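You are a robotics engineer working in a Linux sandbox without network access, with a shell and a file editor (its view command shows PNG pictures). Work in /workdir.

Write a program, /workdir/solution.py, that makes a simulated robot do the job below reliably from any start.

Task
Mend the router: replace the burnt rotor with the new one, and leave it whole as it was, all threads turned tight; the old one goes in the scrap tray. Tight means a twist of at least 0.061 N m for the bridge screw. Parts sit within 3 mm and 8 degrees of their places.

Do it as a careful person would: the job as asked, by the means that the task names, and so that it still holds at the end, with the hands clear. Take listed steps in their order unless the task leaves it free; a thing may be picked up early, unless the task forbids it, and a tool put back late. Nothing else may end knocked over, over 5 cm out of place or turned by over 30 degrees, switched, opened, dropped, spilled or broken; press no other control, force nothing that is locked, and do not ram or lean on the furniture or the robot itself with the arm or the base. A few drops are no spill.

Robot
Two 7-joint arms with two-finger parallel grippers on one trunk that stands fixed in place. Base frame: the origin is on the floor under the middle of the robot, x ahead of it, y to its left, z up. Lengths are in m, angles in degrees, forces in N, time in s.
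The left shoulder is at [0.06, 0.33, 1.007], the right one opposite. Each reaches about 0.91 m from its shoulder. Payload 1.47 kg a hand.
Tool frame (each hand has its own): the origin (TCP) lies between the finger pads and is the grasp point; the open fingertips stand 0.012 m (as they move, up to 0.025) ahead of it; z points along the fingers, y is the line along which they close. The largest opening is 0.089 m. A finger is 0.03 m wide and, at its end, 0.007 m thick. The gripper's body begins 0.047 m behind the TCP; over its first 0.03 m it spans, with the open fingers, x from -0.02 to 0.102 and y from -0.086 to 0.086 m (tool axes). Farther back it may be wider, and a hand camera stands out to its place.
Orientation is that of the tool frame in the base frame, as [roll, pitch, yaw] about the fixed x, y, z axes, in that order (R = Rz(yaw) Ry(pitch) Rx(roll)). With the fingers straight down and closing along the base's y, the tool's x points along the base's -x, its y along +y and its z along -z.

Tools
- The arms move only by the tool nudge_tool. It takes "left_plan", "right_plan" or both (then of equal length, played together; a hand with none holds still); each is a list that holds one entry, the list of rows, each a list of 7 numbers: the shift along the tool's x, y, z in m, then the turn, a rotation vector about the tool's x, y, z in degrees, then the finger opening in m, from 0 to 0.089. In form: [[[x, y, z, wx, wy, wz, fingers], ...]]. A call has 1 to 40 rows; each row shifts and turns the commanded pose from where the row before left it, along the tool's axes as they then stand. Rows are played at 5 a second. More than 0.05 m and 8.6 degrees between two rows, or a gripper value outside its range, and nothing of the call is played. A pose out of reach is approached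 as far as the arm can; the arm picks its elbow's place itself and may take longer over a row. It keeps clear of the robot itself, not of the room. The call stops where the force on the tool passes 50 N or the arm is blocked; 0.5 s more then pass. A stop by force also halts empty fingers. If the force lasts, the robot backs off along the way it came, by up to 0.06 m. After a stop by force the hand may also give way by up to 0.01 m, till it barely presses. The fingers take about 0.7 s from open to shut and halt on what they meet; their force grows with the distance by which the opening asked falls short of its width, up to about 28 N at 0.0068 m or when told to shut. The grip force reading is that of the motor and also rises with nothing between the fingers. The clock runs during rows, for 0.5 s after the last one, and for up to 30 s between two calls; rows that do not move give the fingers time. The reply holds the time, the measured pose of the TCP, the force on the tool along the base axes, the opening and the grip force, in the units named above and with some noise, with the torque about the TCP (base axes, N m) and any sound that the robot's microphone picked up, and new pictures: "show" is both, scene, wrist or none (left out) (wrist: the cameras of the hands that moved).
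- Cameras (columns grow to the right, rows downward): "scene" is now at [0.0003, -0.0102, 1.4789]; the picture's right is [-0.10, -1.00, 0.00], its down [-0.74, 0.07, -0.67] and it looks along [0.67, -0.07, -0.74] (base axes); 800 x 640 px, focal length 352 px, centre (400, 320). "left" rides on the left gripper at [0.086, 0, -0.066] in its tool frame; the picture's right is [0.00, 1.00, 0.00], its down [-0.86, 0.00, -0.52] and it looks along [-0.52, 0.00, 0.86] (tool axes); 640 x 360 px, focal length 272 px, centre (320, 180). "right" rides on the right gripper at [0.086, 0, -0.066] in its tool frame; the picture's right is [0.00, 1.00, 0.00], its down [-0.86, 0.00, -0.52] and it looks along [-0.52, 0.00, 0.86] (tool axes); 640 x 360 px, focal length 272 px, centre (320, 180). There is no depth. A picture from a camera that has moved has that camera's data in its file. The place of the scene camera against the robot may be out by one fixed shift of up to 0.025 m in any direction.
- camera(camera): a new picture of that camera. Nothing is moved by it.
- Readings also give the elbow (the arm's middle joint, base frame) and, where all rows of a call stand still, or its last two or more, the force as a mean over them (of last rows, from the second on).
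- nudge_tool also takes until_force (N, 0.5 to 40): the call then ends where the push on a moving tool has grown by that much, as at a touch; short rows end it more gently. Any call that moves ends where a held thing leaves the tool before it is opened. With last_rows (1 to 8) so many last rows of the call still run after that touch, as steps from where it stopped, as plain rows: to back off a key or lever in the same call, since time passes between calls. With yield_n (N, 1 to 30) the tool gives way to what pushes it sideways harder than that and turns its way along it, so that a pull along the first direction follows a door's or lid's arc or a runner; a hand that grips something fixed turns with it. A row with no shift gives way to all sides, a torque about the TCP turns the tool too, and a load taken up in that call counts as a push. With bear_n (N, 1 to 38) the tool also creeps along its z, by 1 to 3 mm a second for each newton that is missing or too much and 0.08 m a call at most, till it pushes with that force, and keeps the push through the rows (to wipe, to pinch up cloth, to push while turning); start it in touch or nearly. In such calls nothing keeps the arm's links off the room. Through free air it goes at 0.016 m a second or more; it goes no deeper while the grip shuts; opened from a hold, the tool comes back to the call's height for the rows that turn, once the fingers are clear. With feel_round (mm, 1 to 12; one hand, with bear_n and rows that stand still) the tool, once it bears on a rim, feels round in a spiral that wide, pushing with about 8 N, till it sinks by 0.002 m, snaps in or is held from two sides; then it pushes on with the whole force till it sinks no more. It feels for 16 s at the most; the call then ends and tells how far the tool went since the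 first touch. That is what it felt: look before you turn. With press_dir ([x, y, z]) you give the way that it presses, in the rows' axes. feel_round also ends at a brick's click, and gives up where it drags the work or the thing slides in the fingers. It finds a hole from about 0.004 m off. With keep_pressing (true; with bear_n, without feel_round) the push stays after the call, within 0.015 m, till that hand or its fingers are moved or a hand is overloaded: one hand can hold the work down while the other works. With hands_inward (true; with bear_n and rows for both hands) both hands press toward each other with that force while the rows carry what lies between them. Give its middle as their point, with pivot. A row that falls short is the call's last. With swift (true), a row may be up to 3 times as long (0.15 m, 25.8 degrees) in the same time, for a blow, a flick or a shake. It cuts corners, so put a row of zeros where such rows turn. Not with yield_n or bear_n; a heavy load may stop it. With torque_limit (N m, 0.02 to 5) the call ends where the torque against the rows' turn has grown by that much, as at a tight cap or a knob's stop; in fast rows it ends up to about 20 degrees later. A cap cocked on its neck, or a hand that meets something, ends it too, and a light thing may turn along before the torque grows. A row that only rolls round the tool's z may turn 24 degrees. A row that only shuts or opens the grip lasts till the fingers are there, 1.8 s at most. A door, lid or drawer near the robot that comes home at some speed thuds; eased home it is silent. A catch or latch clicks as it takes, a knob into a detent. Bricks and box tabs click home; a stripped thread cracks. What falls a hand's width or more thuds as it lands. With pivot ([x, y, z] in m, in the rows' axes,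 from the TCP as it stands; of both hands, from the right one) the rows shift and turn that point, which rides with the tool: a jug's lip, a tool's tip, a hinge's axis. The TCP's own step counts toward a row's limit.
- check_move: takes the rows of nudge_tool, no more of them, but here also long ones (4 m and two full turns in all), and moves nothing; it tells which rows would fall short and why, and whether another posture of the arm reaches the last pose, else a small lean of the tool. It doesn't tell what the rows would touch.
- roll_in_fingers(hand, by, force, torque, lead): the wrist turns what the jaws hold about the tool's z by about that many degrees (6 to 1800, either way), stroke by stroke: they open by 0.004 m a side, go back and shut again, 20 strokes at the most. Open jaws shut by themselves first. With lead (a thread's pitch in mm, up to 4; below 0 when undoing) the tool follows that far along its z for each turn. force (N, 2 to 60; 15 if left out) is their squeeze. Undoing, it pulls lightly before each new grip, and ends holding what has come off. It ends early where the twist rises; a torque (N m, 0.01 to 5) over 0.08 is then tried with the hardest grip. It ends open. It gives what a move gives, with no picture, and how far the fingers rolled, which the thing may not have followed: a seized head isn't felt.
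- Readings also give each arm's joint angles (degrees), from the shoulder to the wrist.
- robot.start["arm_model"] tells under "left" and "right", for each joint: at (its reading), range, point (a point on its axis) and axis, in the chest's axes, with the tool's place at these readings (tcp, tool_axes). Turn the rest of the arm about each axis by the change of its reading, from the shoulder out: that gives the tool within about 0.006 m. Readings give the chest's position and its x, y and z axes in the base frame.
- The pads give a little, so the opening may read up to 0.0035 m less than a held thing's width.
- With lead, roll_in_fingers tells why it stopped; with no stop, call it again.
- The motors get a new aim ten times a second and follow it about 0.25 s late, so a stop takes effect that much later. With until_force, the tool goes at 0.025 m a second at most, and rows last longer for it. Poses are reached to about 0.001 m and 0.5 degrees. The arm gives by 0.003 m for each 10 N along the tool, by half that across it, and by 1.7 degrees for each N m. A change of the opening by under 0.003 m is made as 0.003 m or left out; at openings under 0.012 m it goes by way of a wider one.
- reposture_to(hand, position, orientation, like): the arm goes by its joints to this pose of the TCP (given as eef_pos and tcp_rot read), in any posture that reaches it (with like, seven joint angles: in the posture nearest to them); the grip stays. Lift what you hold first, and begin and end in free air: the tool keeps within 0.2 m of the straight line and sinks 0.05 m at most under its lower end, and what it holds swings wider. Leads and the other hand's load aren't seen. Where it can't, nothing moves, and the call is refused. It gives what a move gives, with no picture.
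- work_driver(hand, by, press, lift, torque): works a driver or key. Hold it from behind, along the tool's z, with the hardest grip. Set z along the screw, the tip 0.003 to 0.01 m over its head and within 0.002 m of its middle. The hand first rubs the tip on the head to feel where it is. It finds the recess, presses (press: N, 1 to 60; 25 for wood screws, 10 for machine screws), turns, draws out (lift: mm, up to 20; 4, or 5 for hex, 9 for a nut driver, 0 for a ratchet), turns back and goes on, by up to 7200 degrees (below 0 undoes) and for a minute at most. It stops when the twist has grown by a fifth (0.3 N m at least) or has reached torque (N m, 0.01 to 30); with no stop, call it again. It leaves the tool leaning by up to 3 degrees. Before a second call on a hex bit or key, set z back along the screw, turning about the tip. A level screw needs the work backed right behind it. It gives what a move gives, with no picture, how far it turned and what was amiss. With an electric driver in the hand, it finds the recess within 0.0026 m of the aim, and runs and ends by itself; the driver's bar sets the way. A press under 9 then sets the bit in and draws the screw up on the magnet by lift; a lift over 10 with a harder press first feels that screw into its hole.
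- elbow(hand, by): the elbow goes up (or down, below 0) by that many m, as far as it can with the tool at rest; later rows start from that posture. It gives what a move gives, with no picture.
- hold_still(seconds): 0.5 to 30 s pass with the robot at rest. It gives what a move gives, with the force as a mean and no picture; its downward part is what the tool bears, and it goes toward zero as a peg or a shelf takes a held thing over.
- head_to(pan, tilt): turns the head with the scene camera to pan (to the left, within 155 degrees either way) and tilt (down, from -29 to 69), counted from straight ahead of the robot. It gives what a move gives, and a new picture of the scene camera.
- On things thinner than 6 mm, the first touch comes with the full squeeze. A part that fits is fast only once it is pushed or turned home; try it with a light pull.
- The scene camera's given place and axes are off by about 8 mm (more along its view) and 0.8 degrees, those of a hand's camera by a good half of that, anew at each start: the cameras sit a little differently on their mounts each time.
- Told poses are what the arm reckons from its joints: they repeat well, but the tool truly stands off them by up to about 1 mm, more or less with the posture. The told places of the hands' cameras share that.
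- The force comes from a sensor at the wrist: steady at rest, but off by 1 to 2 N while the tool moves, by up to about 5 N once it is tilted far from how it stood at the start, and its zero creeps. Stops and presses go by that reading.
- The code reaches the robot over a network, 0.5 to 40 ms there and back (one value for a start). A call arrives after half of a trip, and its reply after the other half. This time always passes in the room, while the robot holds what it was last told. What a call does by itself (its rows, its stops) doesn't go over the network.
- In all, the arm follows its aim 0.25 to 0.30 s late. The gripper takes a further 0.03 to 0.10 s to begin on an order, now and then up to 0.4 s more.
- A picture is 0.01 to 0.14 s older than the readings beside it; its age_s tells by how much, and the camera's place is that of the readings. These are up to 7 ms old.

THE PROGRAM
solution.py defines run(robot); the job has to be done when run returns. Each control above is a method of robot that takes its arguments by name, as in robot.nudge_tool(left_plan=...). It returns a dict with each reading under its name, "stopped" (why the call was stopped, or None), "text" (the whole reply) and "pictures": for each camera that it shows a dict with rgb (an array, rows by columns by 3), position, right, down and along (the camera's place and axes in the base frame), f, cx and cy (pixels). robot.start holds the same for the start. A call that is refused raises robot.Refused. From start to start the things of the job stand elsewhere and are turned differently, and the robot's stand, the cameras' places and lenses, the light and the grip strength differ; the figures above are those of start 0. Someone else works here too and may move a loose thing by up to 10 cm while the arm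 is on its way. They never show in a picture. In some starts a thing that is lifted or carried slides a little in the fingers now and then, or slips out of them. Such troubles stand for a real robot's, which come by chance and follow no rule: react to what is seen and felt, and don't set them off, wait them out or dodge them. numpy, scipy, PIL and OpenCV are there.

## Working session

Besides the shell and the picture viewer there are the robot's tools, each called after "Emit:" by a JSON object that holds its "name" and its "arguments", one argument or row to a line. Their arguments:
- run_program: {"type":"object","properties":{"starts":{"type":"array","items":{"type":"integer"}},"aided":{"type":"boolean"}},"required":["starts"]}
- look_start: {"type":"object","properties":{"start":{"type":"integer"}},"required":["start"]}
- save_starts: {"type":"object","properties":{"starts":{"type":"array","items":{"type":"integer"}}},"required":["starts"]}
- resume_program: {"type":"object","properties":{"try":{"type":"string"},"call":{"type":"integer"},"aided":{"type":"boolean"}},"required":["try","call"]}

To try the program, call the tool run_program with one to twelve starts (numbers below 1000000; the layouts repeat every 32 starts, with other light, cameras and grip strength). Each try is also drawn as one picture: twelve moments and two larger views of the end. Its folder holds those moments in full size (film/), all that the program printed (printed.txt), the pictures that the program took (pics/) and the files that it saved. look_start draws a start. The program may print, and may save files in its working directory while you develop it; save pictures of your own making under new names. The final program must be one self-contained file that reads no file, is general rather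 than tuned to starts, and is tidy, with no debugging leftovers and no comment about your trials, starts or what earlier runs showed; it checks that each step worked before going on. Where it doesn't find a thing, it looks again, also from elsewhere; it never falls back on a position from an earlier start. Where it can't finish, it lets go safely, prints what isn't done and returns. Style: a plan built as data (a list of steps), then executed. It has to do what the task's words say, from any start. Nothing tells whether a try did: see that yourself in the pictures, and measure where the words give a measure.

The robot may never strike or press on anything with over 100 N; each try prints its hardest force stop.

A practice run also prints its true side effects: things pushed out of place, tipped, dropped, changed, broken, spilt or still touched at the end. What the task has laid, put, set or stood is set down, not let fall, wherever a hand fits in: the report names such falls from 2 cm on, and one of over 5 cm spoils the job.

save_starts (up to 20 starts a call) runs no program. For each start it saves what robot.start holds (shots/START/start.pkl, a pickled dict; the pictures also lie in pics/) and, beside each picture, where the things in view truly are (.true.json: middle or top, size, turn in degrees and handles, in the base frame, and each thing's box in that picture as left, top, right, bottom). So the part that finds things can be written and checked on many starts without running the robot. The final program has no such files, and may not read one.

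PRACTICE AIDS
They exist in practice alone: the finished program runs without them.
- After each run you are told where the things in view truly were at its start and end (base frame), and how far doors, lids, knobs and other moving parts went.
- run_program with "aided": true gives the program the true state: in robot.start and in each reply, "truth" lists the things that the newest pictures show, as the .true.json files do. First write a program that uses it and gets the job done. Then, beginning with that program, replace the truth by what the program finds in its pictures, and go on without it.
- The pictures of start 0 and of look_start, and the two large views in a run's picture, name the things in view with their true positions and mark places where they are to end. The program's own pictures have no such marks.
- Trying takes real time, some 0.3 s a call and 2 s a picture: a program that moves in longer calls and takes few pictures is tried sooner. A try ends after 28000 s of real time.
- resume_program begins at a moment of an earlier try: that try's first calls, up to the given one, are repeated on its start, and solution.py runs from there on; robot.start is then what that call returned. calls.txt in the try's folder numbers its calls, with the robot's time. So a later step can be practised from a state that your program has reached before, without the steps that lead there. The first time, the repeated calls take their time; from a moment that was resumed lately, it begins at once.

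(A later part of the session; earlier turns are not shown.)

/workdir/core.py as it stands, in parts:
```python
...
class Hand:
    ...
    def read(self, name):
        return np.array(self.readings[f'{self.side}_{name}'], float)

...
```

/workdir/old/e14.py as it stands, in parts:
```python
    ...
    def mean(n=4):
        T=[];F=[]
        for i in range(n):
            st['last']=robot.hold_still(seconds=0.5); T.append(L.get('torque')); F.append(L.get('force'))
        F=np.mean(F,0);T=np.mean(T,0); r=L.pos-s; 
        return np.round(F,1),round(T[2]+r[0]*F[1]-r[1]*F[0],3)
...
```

```bash
cd /workdir; python3 - <<'E'
import pickle,numpy as np
A=np.array([[*st['left_eef_pos'],*st['right_eef_pos'],st['left_joint angles'][6],st['right_joint angles'][6],st['left_tcp_rot'][2],st['right_tcp_rot'][2],*st['chest position']] for st in (pickle.load(open(f'shots/{s}/start.pkl','rb')) for s in range(32))])
np.set_printoptions(precision=3,suppress=True,linewidth=150); print(A.min(0)); print(A.max(0)); print(A[17]); print(np.sort(A[:,1]),np.sort(A[:,4]),np.sort(A[:,1]-A[:,4]))
E
mkdir -p src; cat > src/a_base.py <<'E'
"""Mends the router: swaps its burnt rotor for the new one and builds it up again.

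The left hand takes the router apart and puts it together; the right hand tightens the bridge
screws with the hex driver. Shapes are in millimetres, everything else in metres and degrees.
A frame is a 4 x 4 matrix; a hand's pose is [x, y, z, yaw, lean].
"""
from dataclasses import dataclass
from itertools import product

import cv2
import numpy as np
from scipy.ndimage import map_coordinates, maximum_filter
from scipy.spatial.transform import Rotation


class Trouble(Exception):
    """A step did not work out."""


class Dropped(Trouble):
    """The held part has left the fingers."""


# ---------------------------------------------------------------- geometry

MM = 0.001
UP = np.array([0.0, 0.0, 1.0])


def heading(yaw):
    return np.array([np.cos(np.radians(yaw)), np.sin(np.radians(yaw)), 0.0])


def bearing(vector):
    return np.degrees(np.arctan2(vector[1], vector[0]))


def nearest(angle, to, period=360):
    return angle + period * round((to - angle) / period)


def frame(point=(0, 0, 0), turn=(0, 0, 0)):
    """The frame at a point, turned by a rotation vector."""
    matrix = np.eye(4)
    matrix[:3, :3] = cv2.Rodrigues(np.radians(np.array(turn, float)))[0]
    matrix[:3, 3] = point
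    return matrix


def upright(point, yaw=0.0):
    return frame(point, yaw * UP)


def apply(matrix, points):
    return np.asarray(points, float) @ matrix[:3, :3].T + matrix[:3, 3]


def origin(matrix):
    return matrix[:3, 3].copy()


def yaw_of(matrix):
    return bearing(matrix[:3, 1]) - 90


def inverse(matrix):
    return np.linalg.inv(matrix)


def pose(point, yaw, lean=0.0):
    """Fingers down at lean 0; the camera sits behind the yaw's heading, a lean tips the fingers along it."""
    return np.array([*point, yaw, lean], float)


def raised(goal, height):
    return goal + np.r_[height * UP, 0, 0]


def tool_frame(goal):
    return upright(goal[:3], goal[3]) @ frame(turn=(0, 180 - goal[4], 0))


def pose_with(local, point, yaw, lean=0.0):
    """The pose that brings a point of the tool frame to a point in the room."""
    return pose(point - apply(tool_frame(pose((0, 0, 0), yaw, lean)), local), yaw, lean)


# ---------------------------------------------------------------- the things

def box(half_x, half_y, bottom, top, x=0, y=0, corner=0.3):
    return corner, x, y, half_x, half_y, bottom, top


def cylinder(radius, bottom, top, x=0, y=0):
    return box(radius, radius, bottom, top, x, y, radius)


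def lifted(shape, height):
    return [(*solid[:5], solid[5] + height, solid[6] + height) for solid in shape]


def circle(radius, count=8):
    return [radius * heading(360 * i / count)[:2] for i in range(count)]


MIDDLE = [(0, 0)]
BOTH = (-1, 1)


@dataclass(eq=False)
class Thing:
    """Its frame has the origin at its foot, and y along the line on which the fingers close on it."""
    name: str
    shape: list
    marks: list          # (colour, weight, height, spots): what it looks like from afar
    radius: float
    period: int = 0      # turn after which it looks the same; 0 if it is round
    seat: float = 0.0    # height of its foot over the bench when it is in its place
    grip: float = 0.0    # height of the grip over its foot
    depth: float = 0.0   # how far ahead of the TCP the pads take it
    width: float = 0.0
    ledges: tuple = ()   # heights over its seat at which it can catch on the way in

    @property
    def height(self):
        return max(solid[6] for solid in self.shape) * MM


SCREW_SPAN = 0.023
BASE = ([box(61.7, 50, 0, 7.2, corner=5), cylinder(41, 7.2, 30.3), cylinder(32.9, 30.3, 78)]
        + [cylinder(4.1, 7.7, 8.7, 52 * i, 40 * j) for i in BOTH for j in BOTH])
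HOUSING = BASE + [cylinder(29.1, 78, 83)] + [cylinder(5.1, 83, 112, 23 * i) for i in BOTH]
ROTOR_SHAPE = [cylinder(3.9, 0, 119), cylinder(12, 18, 29), cylinder(17.1, 29, 67), cylinder(13.7, 67, 69),
               cylinder(11.3, 83, 99.3)]

CAP = Thing('cap', [cylinder(32.9, 0.6, 51.5), cylinder(30, 51.5, 57.7), cylinder(20, 57.7, 73.6)],
            [('green', 1, 20, circle(24)), ('green', 1, 60, circle(14)), ('green', -1, 40, circle(70))],
            radius=0.034, seat=0.078, grip=0.038, depth=0.010, width=0.066, ledges=(0.052, 0.006))
BRIDGE = Thing('bridge', [box(28.1, 9.2, 6, 13.3, corner=6), cylinder(11.9, 6, 22.4), cylinder(9.4, 22.4, 22.4),
                          cylinder(4.3, 22.4, 22.4)],
               [('grey', 1, 22, circle(8)), ('bench', -1, 13, [(x, y) for x in (-24, -16, 16, 24) for y in (-5, 5)]),
                ('bench', 1, 8, circle(48))],
               radius=0.03, period=180, seat=0.107, grip=0.018, depth=0.021, width=0.024, ledges=(0.018, 0.005))
RING = Thing('brush ring', [cylinder(28.9, 0, 9.5), cylinder(14.7, 9.5, 9.5)]
             + [box(5.9, 7.1, 9.5, 22.2, 0, 21 * i) for i in BOTH],
             [('grey', 1, 9, [(15 * i, 15 * j) for i in BOTH for j in BOTH]), ('brass', 1, 21, [(0, -21), (0, 21)]),
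              ('bench', 0.5, 5, circle(50))],
             radius=0.03, period=180, seat=0.084, grip=0.016, depth=0.0145, width=0.056, ledges=(0.028,))
NEW_ROTOR = Thing('new rotor', ROTOR_SHAPE,
                  [('copper', 1, 73, circle(5, 4)), ('copper', 1, 92, circle(5, 4)), ('copper', -1, 85, circle(40)),
                   ('copper', -0.5, 10, circle(20))],
                  radius=0.018, seat=0.010, grip=0.091, depth=0.017, width=0.0228, ledges=(0.067, 0.037, 0.01))
OLD_ROTOR = Thing('burnt rotor', ROTOR_SHAPE, [('black', 1, 50, circle(8)), ('black', 1, 90, MIDDLE)],
                  radius=0.018, seat=0.010, grip=0.091, depth=0.017, width=0.0228)
DRIVER = Thing('driver', [cylinder(2, 0, 46), cylinder(9.5, 46, 52), cylinder(12, 52, 107.5)],
               [('yellow', 1, 60, circle(5, 4)), ('yellow', 1, 100, circle(5, 4)), ('yellow', -1, 80, circle(35))],
               radius=0.014, seat=0.014, grip=0.084, depth=0.006, width=0.026, ledges=(0.030,))
TRAY = Thing('scrap tray', [box(84, 44, 0, 28, corner=6)],
             [('red', 1, 16, [(x, y) for x in range(-72, 73, 24) for y in (-32, 0, 32)]),
              ('red', -1, 16, [(x, 62 * i) for x in (-60, 0, 60) for i in BOTH] + [(-102, 0), (102, 0)])],
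             radius=0.095, period=180)
ROUTER = Thing('router', BASE + lifted(CAP.shape, CAP.seat / MM),
               [('green', 1, 115, circle(18)), ('blue', 1, 7, [(x * i, 36 * j) for x in (44, 54) for i in BOTH for j in BOTH]),
                ('blue', -0.5, 7, [(x, 62 * j) for x in (-45, 45) for j in BOTH]), ('green', -1, 115, circle(70))],
               radius=0.045, period=180)

# Middle and spread of log(red / green), log(blue / green) and log(green), counted from the bench's.
COLOURS = {
    'bench': ((0, 0, 0), (0.08, 0.07, 0.7)),
    'green': ((-0.03, -0.5, 0), (0.13, 0.2, 0.9)),
    'blue': ((-0.03, 0.32, -0.35), (0.13, 0.12, 0.7)),
    'red': ((1.1, 0.04, -0.75), (0.35, 0.17, 0.9)),
    'copper': ((0.65, -0.42, -0.4), (0.22, 0.2, 0.9)),
    'brass': ((0.48, -0.58, -0.1), (0.17, 0.2, 0.8)),
    'yellow': ((0.52, -1.2, -0.1), (0.25, 0.4, 0.9)),
    'grey': ((0.21, 0.1, 0.2), (0.09, 0.11, 0.7)),
    'black': ((0.25, 0.05, -1.3), (0.25, 0.25, 0.6)),
}


E
cat > src/b_vision.py <<'E'
# ---------------------------------------------------------------- seeing

def hidden(shape, points, eye, skin=0.2):
    """Which points the shape hides from the eye, all in the shape's frame."""
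    rays = eye - points + 1e-9
    out = np.zeros(len(points), bool)
    for corner, x, y, half_x, half_y, bottom, top in shape:
        if top > bottom:
            starts = points - (x, y, (bottom + top) / 2)
            half = np.array([half_x, half_y, (top - bottom) / 2]) - skin
            near, far = np.sort([(-half - starts) / rays, (half - starts) / rays], axis=0)
            near, far = np.maximum(near.max(1), 0), far.min(1)
            hit = near < far
            probes = starts[hit, :2] + np.linspace(near[hit], far[hit], 12)[..., None] * rays[hit, :2]
            beyond = np.maximum(np.abs(probes) - (half_x - corner, half_y - corner), 0)
            out[hit] |= np.linalg.norm(beyond, axis=2).min(0) < corner - skin
    return out


def outline(shape, eye, gap=1.5):
    """Points and tangents of the shape's edges that the eye sees, in the shape's frame."""
    angles = (np.arange(65) + 0.5) * np.pi / 32
    normals = np.c_[np.cos(angles), np.sin(angles)]
    lines = []
    for corner, x, y, half_x, half_y, bottom, top in shape:
        rim = (x, y) + np.sign(normals) * (half_x - corner, half_y - corner) + corner * normals
        front = ((eye[:2] - rim) * normals).sum(1) > 0
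        sides = ((rim[1:] + rim[:-1]) / 2)[front[1:] != front[:-1]]
        run = np.r_[0, np.linalg.norm(np.diff(rim, axis=0), axis=1).cumsum()]
        marks = np.linspace(0, run[-1], max(16, int(run[-1] / gap)))
        rim = np.c_[np.interp(marks, run, rim[:, 0]), np.interp(marks, run, rim[:, 1])]
        lines += [np.c_[rim, np.full(len(rim), z)] for z in {bottom, top}]
        lines += [np.linspace((*side, bottom), (*side, top), int((top - bottom) / gap) + 1) for side in sides]
    points = np.vstack([(line[1:] + line[:-1]) / 2 for line in lines])
    tangents = np.vstack([line[1:] - line[:-1] for line in lines])
    seen = ~hidden(shape, points, eye)
    return points[seen], tangents[seen]


def sample(image, pixels):
    """The image's channels at the pixels; NaN outside it."""
    spots = pixels.reshape(-1, 2)[:, ::-1].T
    channels = [map_coordinates(image[..., c], spots, order=1, cval=np.nan) for c in range(image.shape[2])]
    return np.stack(channels, -1).reshape(*pixels.shape[:-1], image.shape[2])


class Picture:
    """A hand camera's picture. The mount is the camera's true frame in its told one, shared by its pictures."""

    def __init__(self, shot, mount, screens):
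        self.rgb, self.mount, self.screens = shot['rgb'], mount, screens
        self.told = frame(shot['position'])
        self.told[:3, :3] = Rotation.from_matrix(np.array([shot['right'], shot['down'], shot['along']]).T).as_matrix()
        self.focal, self.middle = shot['f'], np.array([shot['cx'], shot['cy']]) - 0.5
        rgb = self.rgb.astype(np.float32)
        self.smooth = cv2.GaussianBlur(np.sqrt(rgb + 4), (0, 0), 0.7)
        dx, dy = (cv2.Sobel(cv2.GaussianBlur(self.smooth, (0, 0), 0.8), -1, *order) / 8 for order in ((1, 0), (0, 1)))
        xx, yy, xy = (dx * dx).sum(2), (dy * dy).sum(2), (dx * dy).sum(2)
        self.grain = np.dstack([xx - yy, 2 * xy]) / (xx + yy + 0.06)[..., None]
        red, green, blue = cv2.split(np.log(cv2.GaussianBlur(rgb, (0, 0), 0.8) + 6))
        tint = np.dstack([red - green, blue - green, green])
        bench = (tint[..., 0] < -0.1) & (np.abs(tint[..., 1] + 0.15) < 0.25)
        self.tint = tint - (np.median(tint[bench], 0) if bench.any() else (-0.2, -0.15, 5))

    @property
    def eye(self):
        return origin(self.told @ self.mount)

    def project(self, points, mount=None):
        local = apply(inverse(self.told @ (self.mount if mount is None else mount)), points)
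        return local[:, :2] / np.maximum(local[:, 2:], MM) * self.focal + self.middle

    def shows(self, points):
        """Which points lie in the picture and behind nothing that is known."""
        pixels = self.project(points)
        shown = ((pixels > 3) & (pixels < np.array(self.rgb.shape[1::-1]) - 4)).all(1)
        for shape, place in self.screens:
            local = inverse(place)
            shown[shown] = ~hidden(shape, apply(local, points[shown]) / MM, apply(local, self.eye) / MM)
        return shown

    def likeness(self, colour, points):
        """How well the points' pixels have the colour, from 0 to 1; NaN where they are not shown."""
        middle, spread = COLOURS[colour]
        off = (((sample(self.tint, self.project(points)) - middle) / spread) ** 2).sum(1)
        return np.where(self.shows(points), np.exp(-off ** 2 / 8), np.nan)

    def contour(self, shape, place):
        """The shape's visible edge points (m, in its frame), with their pixels and normals."""
        points, tangents = outline(shape, apply(inverse(place), self.eye) / MM)
        shown = self.shows(apply(place, points * MM))
        points, tangents = points[shown] * MM, tangents[shown] * MM
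        pixels = self.project(apply(place, points))
        along = self.project(apply(place, points + 0.1 * tangents)) - pixels
        return points, pixels, along[:, ::-1] * (1, -1) / (np.linalg.norm(along, axis=1, keepdims=True) + 1e-9)

    def best_shift(self, pixels, normals, reach):
        """The shift of a contour that lays it best on the picture's edges, and the support that it has there."""
        shifts = np.array(list(product(range(-reach, reach + 1), repeat=2)))
        stride = len(pixels) // 400 + 1
        spots = np.round(pixels[::stride]).astype(int) + shifts[:, None]
        spots = np.clip(spots, 0, np.array(self.rgb.shape[1::-1]) - 1)
        nx, ny = normals[::stride].T
        support = np.einsum('spc,pc->s', self.grain[spots[..., 1], spots[..., 0]], np.c_[nx * nx - ny * ny, 2 * nx * ny])
        return shifts[support.argmax()], support.max() * stride

    def nearest_edges(self, pixels, normals, reach):
        """For each contour pixel the edge next to it along its normal, and a weight for that edge's strength."""
        steps = np.arange(-reach - 1, reach + 1.1, 0.5)
        profile = sample(self.smooth, pixels[:, None] + steps[:, None] * normals[:, None])
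        slope = np.nan_to_num(np.linalg.norm(profile[:, 2:] - profile[:, :-2], axis=2))
        steps, before, top, after = steps[2:-2], slope[:, :-2], slope[:, 1:-1], slope[:, 2:]
        peaks = np.where((top > before) & (top >= after), top, 0)
        best = np.arange(len(peaks)), (np.sqrt(peaks) * np.exp(-(steps / reach) ** 2)).argmax(1)
        offset = steps[best[1]] + 0.25 * (after - before)[best] / np.maximum((2 * top - before - after)[best], 1e-6)
        return pixels + np.clip(offset, -reach, reach)[:, None] * normals, np.clip(peaks[best] / 0.6 - 0.3, 0, 1)


def support(shape, place, pictures, reach=0):
    """The share of the shape's visible contour that lies on edges of the pictures."""
    contours = [(picture, *picture.contour(shape, place)[1:]) for picture in pictures]
    found = sum(picture.best_shift(pixels, normals, reach)[1] for picture, pixels, normals in contours)
    return found / (sum(len(pixels) for _, pixels, _ in contours) + 30)


def fit(shape, place, pictures, slack, reach=8, pivot=0.0, mount_slack=(0,) * 6):
    """Lays a shape's contour on the pictures' edges and returns its frame.

    slack is how far it may be off along (mm) and about (degrees) its own axes, at the height pivot.
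    With mount_slack the camera's mount is put right, too.
    """
    slack = np.r_[slack, mount_slack]
    mount, first_mount = pictures[0].mount, pictures[0].mount.copy()
    free = np.eye(12)[slack > 0] * slack

    def frames(change):
        x = change @ free
        return (place @ frame(x[:3] * MM + pivot * UP, x[3:6]) @ frame(-pivot * UP),
                first_mount @ frame(x[6:9] * MM, x[9:]))

    def misses(change):
        moved, mounted = frames(change)
        return np.concatenate([((picture.project(apply(moved, points), mounted) - edges) * normals).sum(1) * weights
                               for picture, points, normals, edges, weights in matches])

    change = np.zeros(len(free))
    for wide, narrow in ((reach, 4), (reach // 2, 3), (0, 3), (0, 2), (0, 2)):
        matches = []
        for picture in pictures:
            points, pixels, normals = picture.contour(shape, frames(change)[0])
            shift = picture.best_shift(pixels, normals, wide)[0]
            matches.append((picture, points, normals, *picture.nearest_edges(pixels + shift, normals, narrow)))
        miss = misses(change)
        slopes = np.array([(misses(change + 1e-3 * unit) - miss) / 1e-3 for unit in np.eye(len(free))]).T
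        step = np.zeros(len(free))
        for scale in (wide + narrow, narrow, *[narrow / 5] * 5):
            weighted = slopes.T * 0.5 / (1 + ((miss + slopes @ step) / scale) ** 2)
            step = -np.linalg.solve(weighted @ slopes + np.eye(len(free)), weighted @ miss + change)
        change = change + step
        mount[:] = frames(change)[1]
    return frames(change)[0]


CELL = 0.004
STANDING = (10, 10, 0, 0, 0, 10)


def colour_map(colour, pictures, grid):
    """How well the pictures agree on a colour at each point of a grid."""
    seen = np.array([picture.likeness(colour, grid.reshape(-1, 3)) for picture in pictures])
    return (np.nansum(seen, 0) / (np.isfinite(seen).sum(0) + 0.3)).reshape(grid.shape[:2])


def bench_grid(middle, half):
    ticks = np.arange(-half, half, CELL)
    return np.stack(np.meshgrid(ticks, ticks, [0.0], indexing='ij'), -1)[:, :, 0] + middle


def find(thing, pictures, middle, half, slack=STANDING, reach=8):
    """The frame of a thing that stands within half of middle, by its colours and then its edges; or None."""
    grid = bench_grid(middle, half + 0.1)
    layers = [colour_map(colour, pictures, grid + height * MM * UP) for colour, _, height, _ in thing.marks]
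    yaws = np.arange(0, thing.period or 1, 10)
    scores = np.zeros((len(yaws), *grid.shape[:2]))
    for score, yaw in zip(scores, yaws):
        for layer, (_, weight, _, spots) in zip(layers, thing.marks):
            for spot in spots:
                cells = np.round(apply(upright((0, 0, 0), yaw), (*spot, 0))[:2] * MM / CELL).astype(int)
                score += weight / len(spots) * np.roll(layer, -cells, (0, 1))
    best = scores.max(0) / sum(max(mark[1], 0) for mark in thing.marks)
    best[np.abs(grid - middle).max(2) > half] = 0
    peaks = np.argwhere((best == maximum_filter(best, 9)) & (best > max(0.25, 0.6 * best.max())))
    found = []
    for i, j in sorted(peaks, key=lambda cell: -best[tuple(cell)])[:4]:
        yaw = yaws[scores[:, i, j].argmax()]
        guesses = [upright(grid[i, j], yaw + turn) for turn in (range(-24, 25, 6) if thing.period else [0])]
        guess = max(guesses, key=lambda place: support(thing.shape, place, pictures, reach))
        place = fit(thing.shape, guess, pictures, slack, reach)
        found.append((best[i, j], support(thing.shape, place, pictures, reach // 2), place))
    find.log = found
    found = [entry for entry in found if entry[1] > 0.2]
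    return max(found, key=lambda entry: entry[0] * entry[1])[2] if found else None


E
cat > dv2.py <<'E'
import pickle,glob,sys,time
exec(open('/workdir/src/a_base.py').read()+open('/workdir/src/b_vision.py').read())
np.set_printoptions(precision=3, suppress=True, linewidth=170)
def fingers(opening):
    return [box(17, 14, -60, 27, 0, i*(opening/MM/2+13)) for i in BOTH]
def load(f,mount=None):
    d=pickle.load(open(f,'rb'))
    if 'tool' not in d:
        d['tool']=frame(d['tcp']); d['tool'][:3,:3]=Rotation.from_euler('xyz',d['rot'],degrees=True).as_matrix()
    p=Picture(d,(d['mount'].copy() if 'mount' in d else np.eye(4)) if mount is None else mount,d.get('screens') or [(fingers(d['opening']),d['tool'])]); p.d=d; p.name=f; return p
def draw(p,items,sc=3,half=(110,110),centre=None,gamma=0.8):
    c=p.project(apply(items[0][1],[[0,0,np.mean([s[5]+s[6] for s in items[0][0]])*0.5e-3]]))[0] if centre is None else np.array(centre)
    M=np.array([[sc,0,-(c[0]-half[0])*sc],[0,sc,-(c[1]-half[1])*sc]],float)
    im=cv2.warpAffine(p.rgb[...,::-1],M,(int(2*half[0]*sc),int(2*half[1]*sc)),flags=cv2.INTER_CUBIC); im=(255*(im/255.)**gamma).astype(np.uint8)
    for shape,place in items:
        for u in p.contour(shape,place)[1]*sc+M[:,2]: cv2.circle(im,(int(round(u[0])),int(round(u[1]))),0 if sc<3 else 1,(255,0,255),-1)
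    cv2.putText(im,p.name.replace('runs/',''),(3,12),0,0.4,(0,255,255),1)
    return im
def sheet(ims,cols,out='v/a.jpg'):
    h=max(i.shape[0] for i in ims); w=max(i.shape[1] for i in ims)
    M=np.zeros((h*((len(ims)+cols-1)//cols),w*cols,3),np.uint8)
    for k,im in enumerate(ims): M[k//cols*h:k//cols*h+im.shape[0],k%cols*w:k%cols*w+im.shape[1]]=im
    cv2.imwrite(out,M,[cv2.IMWRITE_JPEG_QUALITY,92])
def truth(ps,name):
    for p in ps if isinstance(ps,list) else [ps]:
        for t in p.d['truth'] or []:
            if t['name']==name: return np.array(t.get('centre',t.get('top')))
def sixdof(F): return np.r_[F[:3,3]*1e3,Rotation.from_matrix(F[:3,:3]).as_rotvec(degrees=True)]
E
cat > t.py <<'E'
from dv2 import *
for s in (2,7,9,12,14,17):
    m=np.eye(4); d=f'runs/020_start{s}/'
    pics=[load(d+'surveyL.pkl',m),load(d+'surveyR.pkl')]
    t=time.time(); r=find(ROUTER,pics,np.array([.6,.05,.74]),0.35,reach=8)
    print(s,'coarse',(origin(r)-truth(pics,'router cap'))[:2]*1e3,yaw_of(r),[np.round(e[:2],2) for e in find.log],time.time()-t)
    pics=[pics[0]]+[load(d+f'cal{k}.pkl',m) for k in (0,2,3,5)]
    r=fit(ROUTER.shape,r,pics,(10,10,5,0,0,5),reach=20,mount_slack=(4,4,4,.5,.5,.5)); x=np.load(f'm{s}L.npy')
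    print('   cal',origin(r)*1e3,yaw_of(r),sixdof(m),sixdof(m)-np.r_[x[:3]*1e3,np.degrees(x[3:])],support(ROUTER.shape,r,pics),time.time()-t)
    for p in pics: p.screens=p.screens+[(ROUTER.shape,r)]
    for th,n in ((NEW_ROTOR,'new rotor'),(TRAY,'scrap tray inside'),(DRIVER,'hex screwdriver')):
        f=find(th,pics,origin(r)+UP*(th.seat if th is DRIVER else 0),0.42)
        print('   ',n,None if f is None else ((origin(f)-truth(pics,n))[:2]*1e3,yaw_of(f)),[np.round(e[:2],2) for e in find.log],round(time.time()-t,1))
E
python3 t.py
```

```text
[   0.321    0.103    1.07     0.344   -0.237    1.072 -156.1   -148.5   -180.    -180.      -0.      -0.       1.007]
[   0.452    0.666    1.179    0.487   -0.061    1.171  138.1   -136.     180.     180.       0.       0.       1.007]
[   0.452    0.666    1.081    0.406   -0.222    1.095  138.1   -139.4    179.9   -180.      -0.      -0.       1.007]
[0.103 0.104 0.11  0.114 0.115 0.115 0.115 0.12  0.127 0.128 0.13  0.139 0.141 0.143 0.146 0.151 0.154 0.159 0.166 0.168 0.172 0.199 0.204 0.209
 0.224 0.228 0.232 0.246 0.249 0.264 0.279 0.666] [-0.237 -0.222 -0.218 -0.189 -0.186 -0.179 -0.179 -0.179 -0.178 -0.173 -0.168 -0.161 -0.16  -0.16  -0.156 -0.155 -0.153 -0.141 -0.126 -0.125 -0.125
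 -0.123 -0.114 -0.111 -0.103 -0.097 -0.087 -0.081 -0.075 -0.072 -0.068 -0.061] [0.239 0.244 0.251 0.264 0.268 0.271 0.275 0.279 0.288 0.288 0.289 0.293 0.293 0.295 0.297 0.31  0.314 0.319 0.321 0.323 0.325 0.326 0.327 0.333
 0.337 0.342 0.345 0.345 0.347 0.357 0.388 0.887]
2 coarse [ 3.073 -4.27 ] -260.6794016014067 [array([0.74, 0.58])] 0.6863648891448975
   cal [648.304  43.826 740.675] -260.9158623167349 [ 1.514 -1.023 -3.197  0.058  0.413  0.133] [-0.092 -0.575  0.375 -0.035  0.024 -0.168] 0.5926012308484946 1.5920205116271973
    new rotor (array([-0.054,  0.469]), np.float64(-0.3063372540556486)) [array([0.8 , 0.59]), array([0.5 , 0.18])] 4.2
    scrap tray inside (array([ 0.284, -0.221]), np.float64(-226.98105050982937)) [array([0.79, 0.89])] 5.5
    hex screwdriver (array([-0.168,  0.168]), np.float64(-1.033101181503227)) [array([0.86, 0.49])] 7.0
7 coarse [-4.73   4.751] -260.9741435438991 [array([0.67, 0.56])] 0.6920101642608643
   cal [548.295 145.009 739.98 ] -261.0179757909435 [-2.916  0.581  5.4   -0.117 -0.276 -0.064] [ 0.234 -0.581 -0.346 -0.103 -0.06   0.022] 0.5843940322632509 1.3082563877105713
    new rotor (array([-0.26 ,  0.825]), np.float64(-0.7720813313945598)) [array([0.75, 0.6 ]), array([0.5 , 0.17]), array([0.49, 0.16])] 3.7
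    scrap tray inside (array([-0.501,  3.137]), np.float64(-253.0716213459975)) [array([0.77, 0.84])] 5.8
    hex screwdriver (array([0.486, 0.681]), np.float64(-0.354438832955438)) [array([0.84, 0.48])] 8.3
9 coarse [0.432 3.53 ] -259.99173667153195 [array([0.71, 0.5 ])] 0.7240805625915527
   cal [648.512  44.026 740.72 ] -260.9869720863734 [-0.355 -1.498 -3.401 -0.167 -0.333 -0.021] [ 0.114 -0.198  0.374 -0.022 -0.01  -0.05 ] 0.5709544121298239 1.4913384914398193
    new rotor (array([-0.117, -0.021]), np.float64(-0.9082331285459873)) [array([0.86, 0.59]), array([0.54, 0.12])] 4.2
    scrap tray inside (array([1.883, 0.036]), np.float64(-232.59478806422933)) [array([0.65, 0.85]), array([0.63, 0.85])] 5.9
    hex screwdriver (array([ 0.285, -0.982]), np.float64(1.121555360808543)) [array([0.86, 0.49])] 7.2
12 coarse [3.357 5.044] -260.45826413251217 [array([0.69, 0.5 ])] 0.6292111873626709
   cal [648.293  93.805 738.692] -260.82637628476124 [-2.595 -3.314  6.385  0.091 -0.331 -0.171] [ 0.013 -0.391  0.379  0.018  0.028 -0.122] 0.5695881318038346 1.2161917686462402
    new rotor (array([-1.024, -0.736]), np.float64(1.0135337577831791)) [array([0.75, 0.51]), array([0.55, 0.11])] 3.2
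    scrap tray inside (array([ 1.023, -0.115]), np.float64(-233.11401290938775)) [array([0.69, 0.87])] 4.7
    hex screwdriver (array([ 0.473, -1.143]), np.float64(0.5945226735795615)) [array([0.84, 0.48])] 6.3
14 coarse [1.95  5.063] -260.705315843746 [array([0.72, 0.69])] 0.6530430316925049
   cal [598.57  143.346 740.275] -261.02125793301013 [-5.183  3.299 -3.707  0.664 -0.035  0.355] [ 0.048 -0.515  0.33  -0.017  0.001 -0.088] 0.6256688381982626 1.2672295570373535
    new rotor (array([ 0.368, -0.21 ]), np.float64(3.5298434025783223)) [array([0.76, 0.59]), array([0.55, 0.1 ]), array([0.51, 0.1 ])] 3.4
    scrap tray inside (array([ 1.303, -0.518]), np.float64(-227.93270379732195)) [array([0.84, 0.87])] 4.8
    hex screwdriver (array([ 0.536, -0.485]), np.float64(-1.7188006354490426)) [array([0.84, 0.45])] 6.4
17 coarse [ 4.221 -5.596] -260.9838975764626 [array([0.67, 0.38])] 0.6240277290344238
   cal [648.306  44.144 738.75 ] -260.94126751881004 [ 3.371 -3.558  5.153 -0.023  0.197  0.102] [ 0.003 -0.791 -0.009 -0.053 -0.011 -0.017] 0.5337661120972222 1.3286802768707275
    new rotor (array([ 0.267, -0.168]), np.float64(-0.6683482688491438)) [array([0.78, 0.59]), array([0.63, 0.13]), array([0.58, 0.15]), array([0.5 , 0.15])] 3.9
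    scrap tray inside (array([1.303, 2.109]), np.float64(79.17001303619455)) [array([0.78, 0.82]), array([0.74, 0.65])] 7.5
    hex screwdriver (array([-0.24 ,  0.085]), np.float64(0.35618681770009175)) [array([0.86, 0.45])] 9.4
```

```bash
cd /workdir && ls && cat src/a_base.py
```

```text
cal.py
core.py
d1.py
d2.py
dv.py
dv2.py
lib.py
m12L.npy
m14L.npy
m17L.npy
m2L.npy
m7L.npy
m8R.npy
m9L.npy
mk.sh
mont.py
old
ov.py
pics
pm.py
runs
shots
solution.py
src
start0
t.py
v
vis.py
x12L.npy
x14L.npy
x17L.npy
x2L.npy
x7L.npy
x8R.npy
x9L.npy
"""Mends the router: swaps its burnt rotor for the new one and builds it up again.

The left hand takes the router apart and puts it together; the right hand tightens the bridge
screws with the hex driver. Shapes are in millimetres, everything else in metres and degrees.
A frame is a 4 x 4 matrix; a hand's pose is [x, y, z, yaw, lean].
"""
from dataclasses import dataclass
from itertools import product

import cv2
import numpy as np
from scipy.ndimage import map_coordinates, maximum_filter
from scipy.spatial.transform import Rotation


class Trouble(Exception):
    """A step did not work out."""


class Dropped(Trouble):
    """The held part has left the fingers."""


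# ---------------------------------------------------------------- geometry

MM = 0.001
UP = np.array([0.0, 0.0, 1.0])


def heading(yaw):
    return np.array([np.cos(np.radians(yaw)), np.sin(np.radians(yaw)), 0.0])


def bearing(vector):
    return np.degrees(np.arctan2(vector[1], vector[0]))


def nearest(angle, to, period=360):
    return angle + period * round((to - angle) / period)


def frame(point=(0, 0, 0), turn=(0, 0, 0)):
    """The frame at a point, turned by a rotation vector."""
    matrix = np.eye(4)
    matrix[:3, :3] = cv2.Rodrigues(np.radians(np.array(turn, float)))[0]
    matrix[:3, 3] = point
    return matrix


def upright(point, yaw=0.0):
    return frame(point, yaw * UP)


def apply(matrix, points):
    return np.asarray(points, float) @ matrix[:3, :3].T + matrix[:3, 3]


def origin(matrix):
    return matrix[:3, 3].copy()


def yaw_of(matrix):
    return bearing(matrix[:3, 1]) - 90


def inverse(matrix):
    return np.linalg.inv(matrix)


def pose(point, yaw, lean=0.0):
    """Fingers down at lean 0; the camera sits behind the yaw's heading, a lean tips the fingers along it."""
    return np.array([*point, yaw, lean], float)


def raised(goal, height):
    return goal + np.r_[height * UP, 0, 0]


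def tool_frame(goal):
    return upright(goal[:3], goal[3]) @ frame(turn=(0, 180 - goal[4], 0))


def pose_with(local, point, yaw, lean=0.0):
    """The pose that brings a point of the tool frame to a point in the room."""
    return pose(point - apply(tool_frame(pose((0, 0, 0), yaw, lean)), local), yaw, lean)


# ---------------------------------------------------------------- the things

def box(half_x, half_y, bottom, top, x=0, y=0, corner=0.3):
    return corner, x, y, half_x, half_y, bottom, top


def cylinder(radius, bottom, top, x=0, y=0):
    return box(radius, radius, bottom, top, x, y, radius)


def lifted(shape, height):
    return [(*solid[:5], solid[5] + height, solid[6] + height) for solid in shape]


def circle(radius, count=8):
    return [radius * heading(360 * i / count)[:2] for i in range(count)]


MIDDLE = [(0, 0)]
BOTH = (-1, 1)


@dataclass(eq=False)
class Thing:
    """Its frame has the origin at its foot, and y along the line on which the fingers close on it."""
    name: str
    shape: list
    marks: list          # (colour, weight, height, spots): what it looks like from afar
    radius: float
    period: int = 0      # turn after which it looks the same; 0 if it is round
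    seat: float = 0.0    # height of its foot over the bench when it is in its place
    grip: float = 0.0    # height of the grip over its foot
    depth: float = 0.0   # how far ahead of the TCP the pads take it
    width: float = 0.0
    ledges: tuple = ()   # heights over its seat at which it can catch on the way in

    @property
    def height(self):
        return max(solid[6] for solid in self.shape) * MM


SCREW_SPAN = 0.023
BASE = ([box(61.7, 50, 0, 7.2, corner=5), cylinder(41, 7.2, 30.3), cylinder(32.9, 30.3, 78)]
        + [cylinder(4.1, 7.7, 8.7, 52 * i, 40 * j) for i in BOTH for j in BOTH])
HOUSING = BASE + [cylinder(29.1, 78, 83)] + [cylinder(5.1, 83, 112, 23 * i) for i in BOTH]
ROTOR_SHAPE = [cylinder(3.9, 0, 119), cylinder(12, 18, 29), cylinder(17.1, 29, 67), cylinder(13.7, 67, 69),
               cylinder(11.3, 83, 99.3)]

CAP = Thing('cap', [cylinder(32.9, 0.6, 51.5), cylinder(30, 51.5, 57.7), cylinder(20, 57.7, 73.6)],
            [('green', 1, 20, circle(24)), ('green', 1, 60, circle(14)), ('green', -1, 40, circle(70))],
            radius=0.034, seat=0.078, grip=0.038, depth=0.010, width=0.066, ledges=(0.052, 0.006))
BRIDGE = Thing('bridge', [box(28.1, 9.2, 6, 13.3, corner=6), cylinder(11.9, 6, 22.4), cylinder(9.4, 22.4, 22.4),
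                          cylinder(4.3, 22.4, 22.4)],
               [('grey', 1, 22, circle(8)), ('bench', -1, 13, [(x, y) for x in (-24, -16, 16, 24) for y in (-5, 5)]),
                ('bench', 1, 8, circle(48))],
               radius=0.03, period=180, seat=0.107, grip=0.018, depth=0.021, width=0.024, ledges=(0.018, 0.005))
RING = Thing('brush ring', [cylinder(28.9, 0, 9.5), cylinder(14.7, 9.5, 9.5)]
             + [box(5.9, 7.1, 9.5, 22.2, 0, 21 * i) for i in BOTH],
             [('grey', 1, 9, [(15 * i, 15 * j) for i in BOTH for j in BOTH]), ('brass', 1, 21, [(0, -21), (0, 21)]),
              ('bench', 0.5, 5, circle(50))],
             radius=0.03, period=180, seat=0.084, grip=0.016, depth=0.0145, width=0.056, ledges=(0.028,))
NEW_ROTOR = Thing('new rotor', ROTOR_SHAPE,
                  [('copper', 1, 73, circle(5, 4)), ('copper', 1, 92, circle(5, 4)), ('copper', -1, 85, circle(40)),
                   ('copper', -0.5, 10, circle(20))],
                  radius=0.018, seat=0.010, grip=0.091, depth=0.017, width=0.0228, ledges=(0.067, 0.037, 0.01))
OLD_ROTOR = Thing('burnt rotor', ROTOR_SHAPE, [('black', 1, 50, circle(8)), ('black', 1, 90, MIDDLE)],
                  radius=0.018, seat=0.010, grip=0.091, depth=0.017, width=0.0228)
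DRIVER = Thing('driver', [cylinder(2, 0, 46), cylinder(9.5, 46, 52), cylinder(12, 52, 107.5)],
               [('yellow', 1, 60, circle(5, 4)), ('yellow', 1, 100, circle(5, 4)), ('yellow', -1, 80, circle(35))],
               radius=0.014, seat=0.014, grip=0.084, depth=0.006, width=0.026, ledges=(0.030,))
TRAY = Thing('scrap tray', [box(84, 44, 0, 28, corner=6)],
             [('red', 1, 16, [(x, y) for x in range(-72, 73, 24) for y in (-32, 0, 32)]),
              ('red', -1, 16, [(x, 62 * i) for x in (-60, 0, 60) for i in BOTH] + [(-102, 0), (102, 0)])],
             radius=0.095, period=180)
ROUTER = Thing('router', BASE + lifted(CAP.shape, CAP.seat / MM),
               [('green', 1, 115, circle(18)), ('blue', 1, 7, [(x * i, 36 * j) for x in (44, 54) for i in BOTH for j in BOTH]),
                ('blue', -0.5, 7, [(x, 62 * j) for x in (-45, 45) for j in BOTH]), ('green', -1, 115, circle(70))],
               radius=0.045, period=180)

# Middle and spread of log(red / green), log(blue / green) and log(green), counted from the bench's.
COLOURS = {
    'bench': ((0, 0, 0), (0.08, 0.07, 0.7)),
    'green': ((-0.03, -0.5, 0), (0.13, 0.2, 0.9)),
    'blue': ((-0.03, 0.32, -0.35), (0.13, 0.12, 0.7)),
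    'red': ((1.1, 0.04, -0.75), (0.35, 0.17, 0.9)),
    'copper': ((0.65, -0.42, -0.4), (0.22, 0.2, 0.9)),
    'brass': ((0.48, -0.58, -0.1), (0.17, 0.2, 0.8)),
    'yellow': ((0.52, -1.2, -0.1), (0.25, 0.4, 0.9)),
    'grey': ((0.21, 0.1, 0.2), (0.09, 0.11, 0.7)),
    'black': ((0.25, 0.05, -1.3), (0.25, 0.25, 0.6)),
}
```

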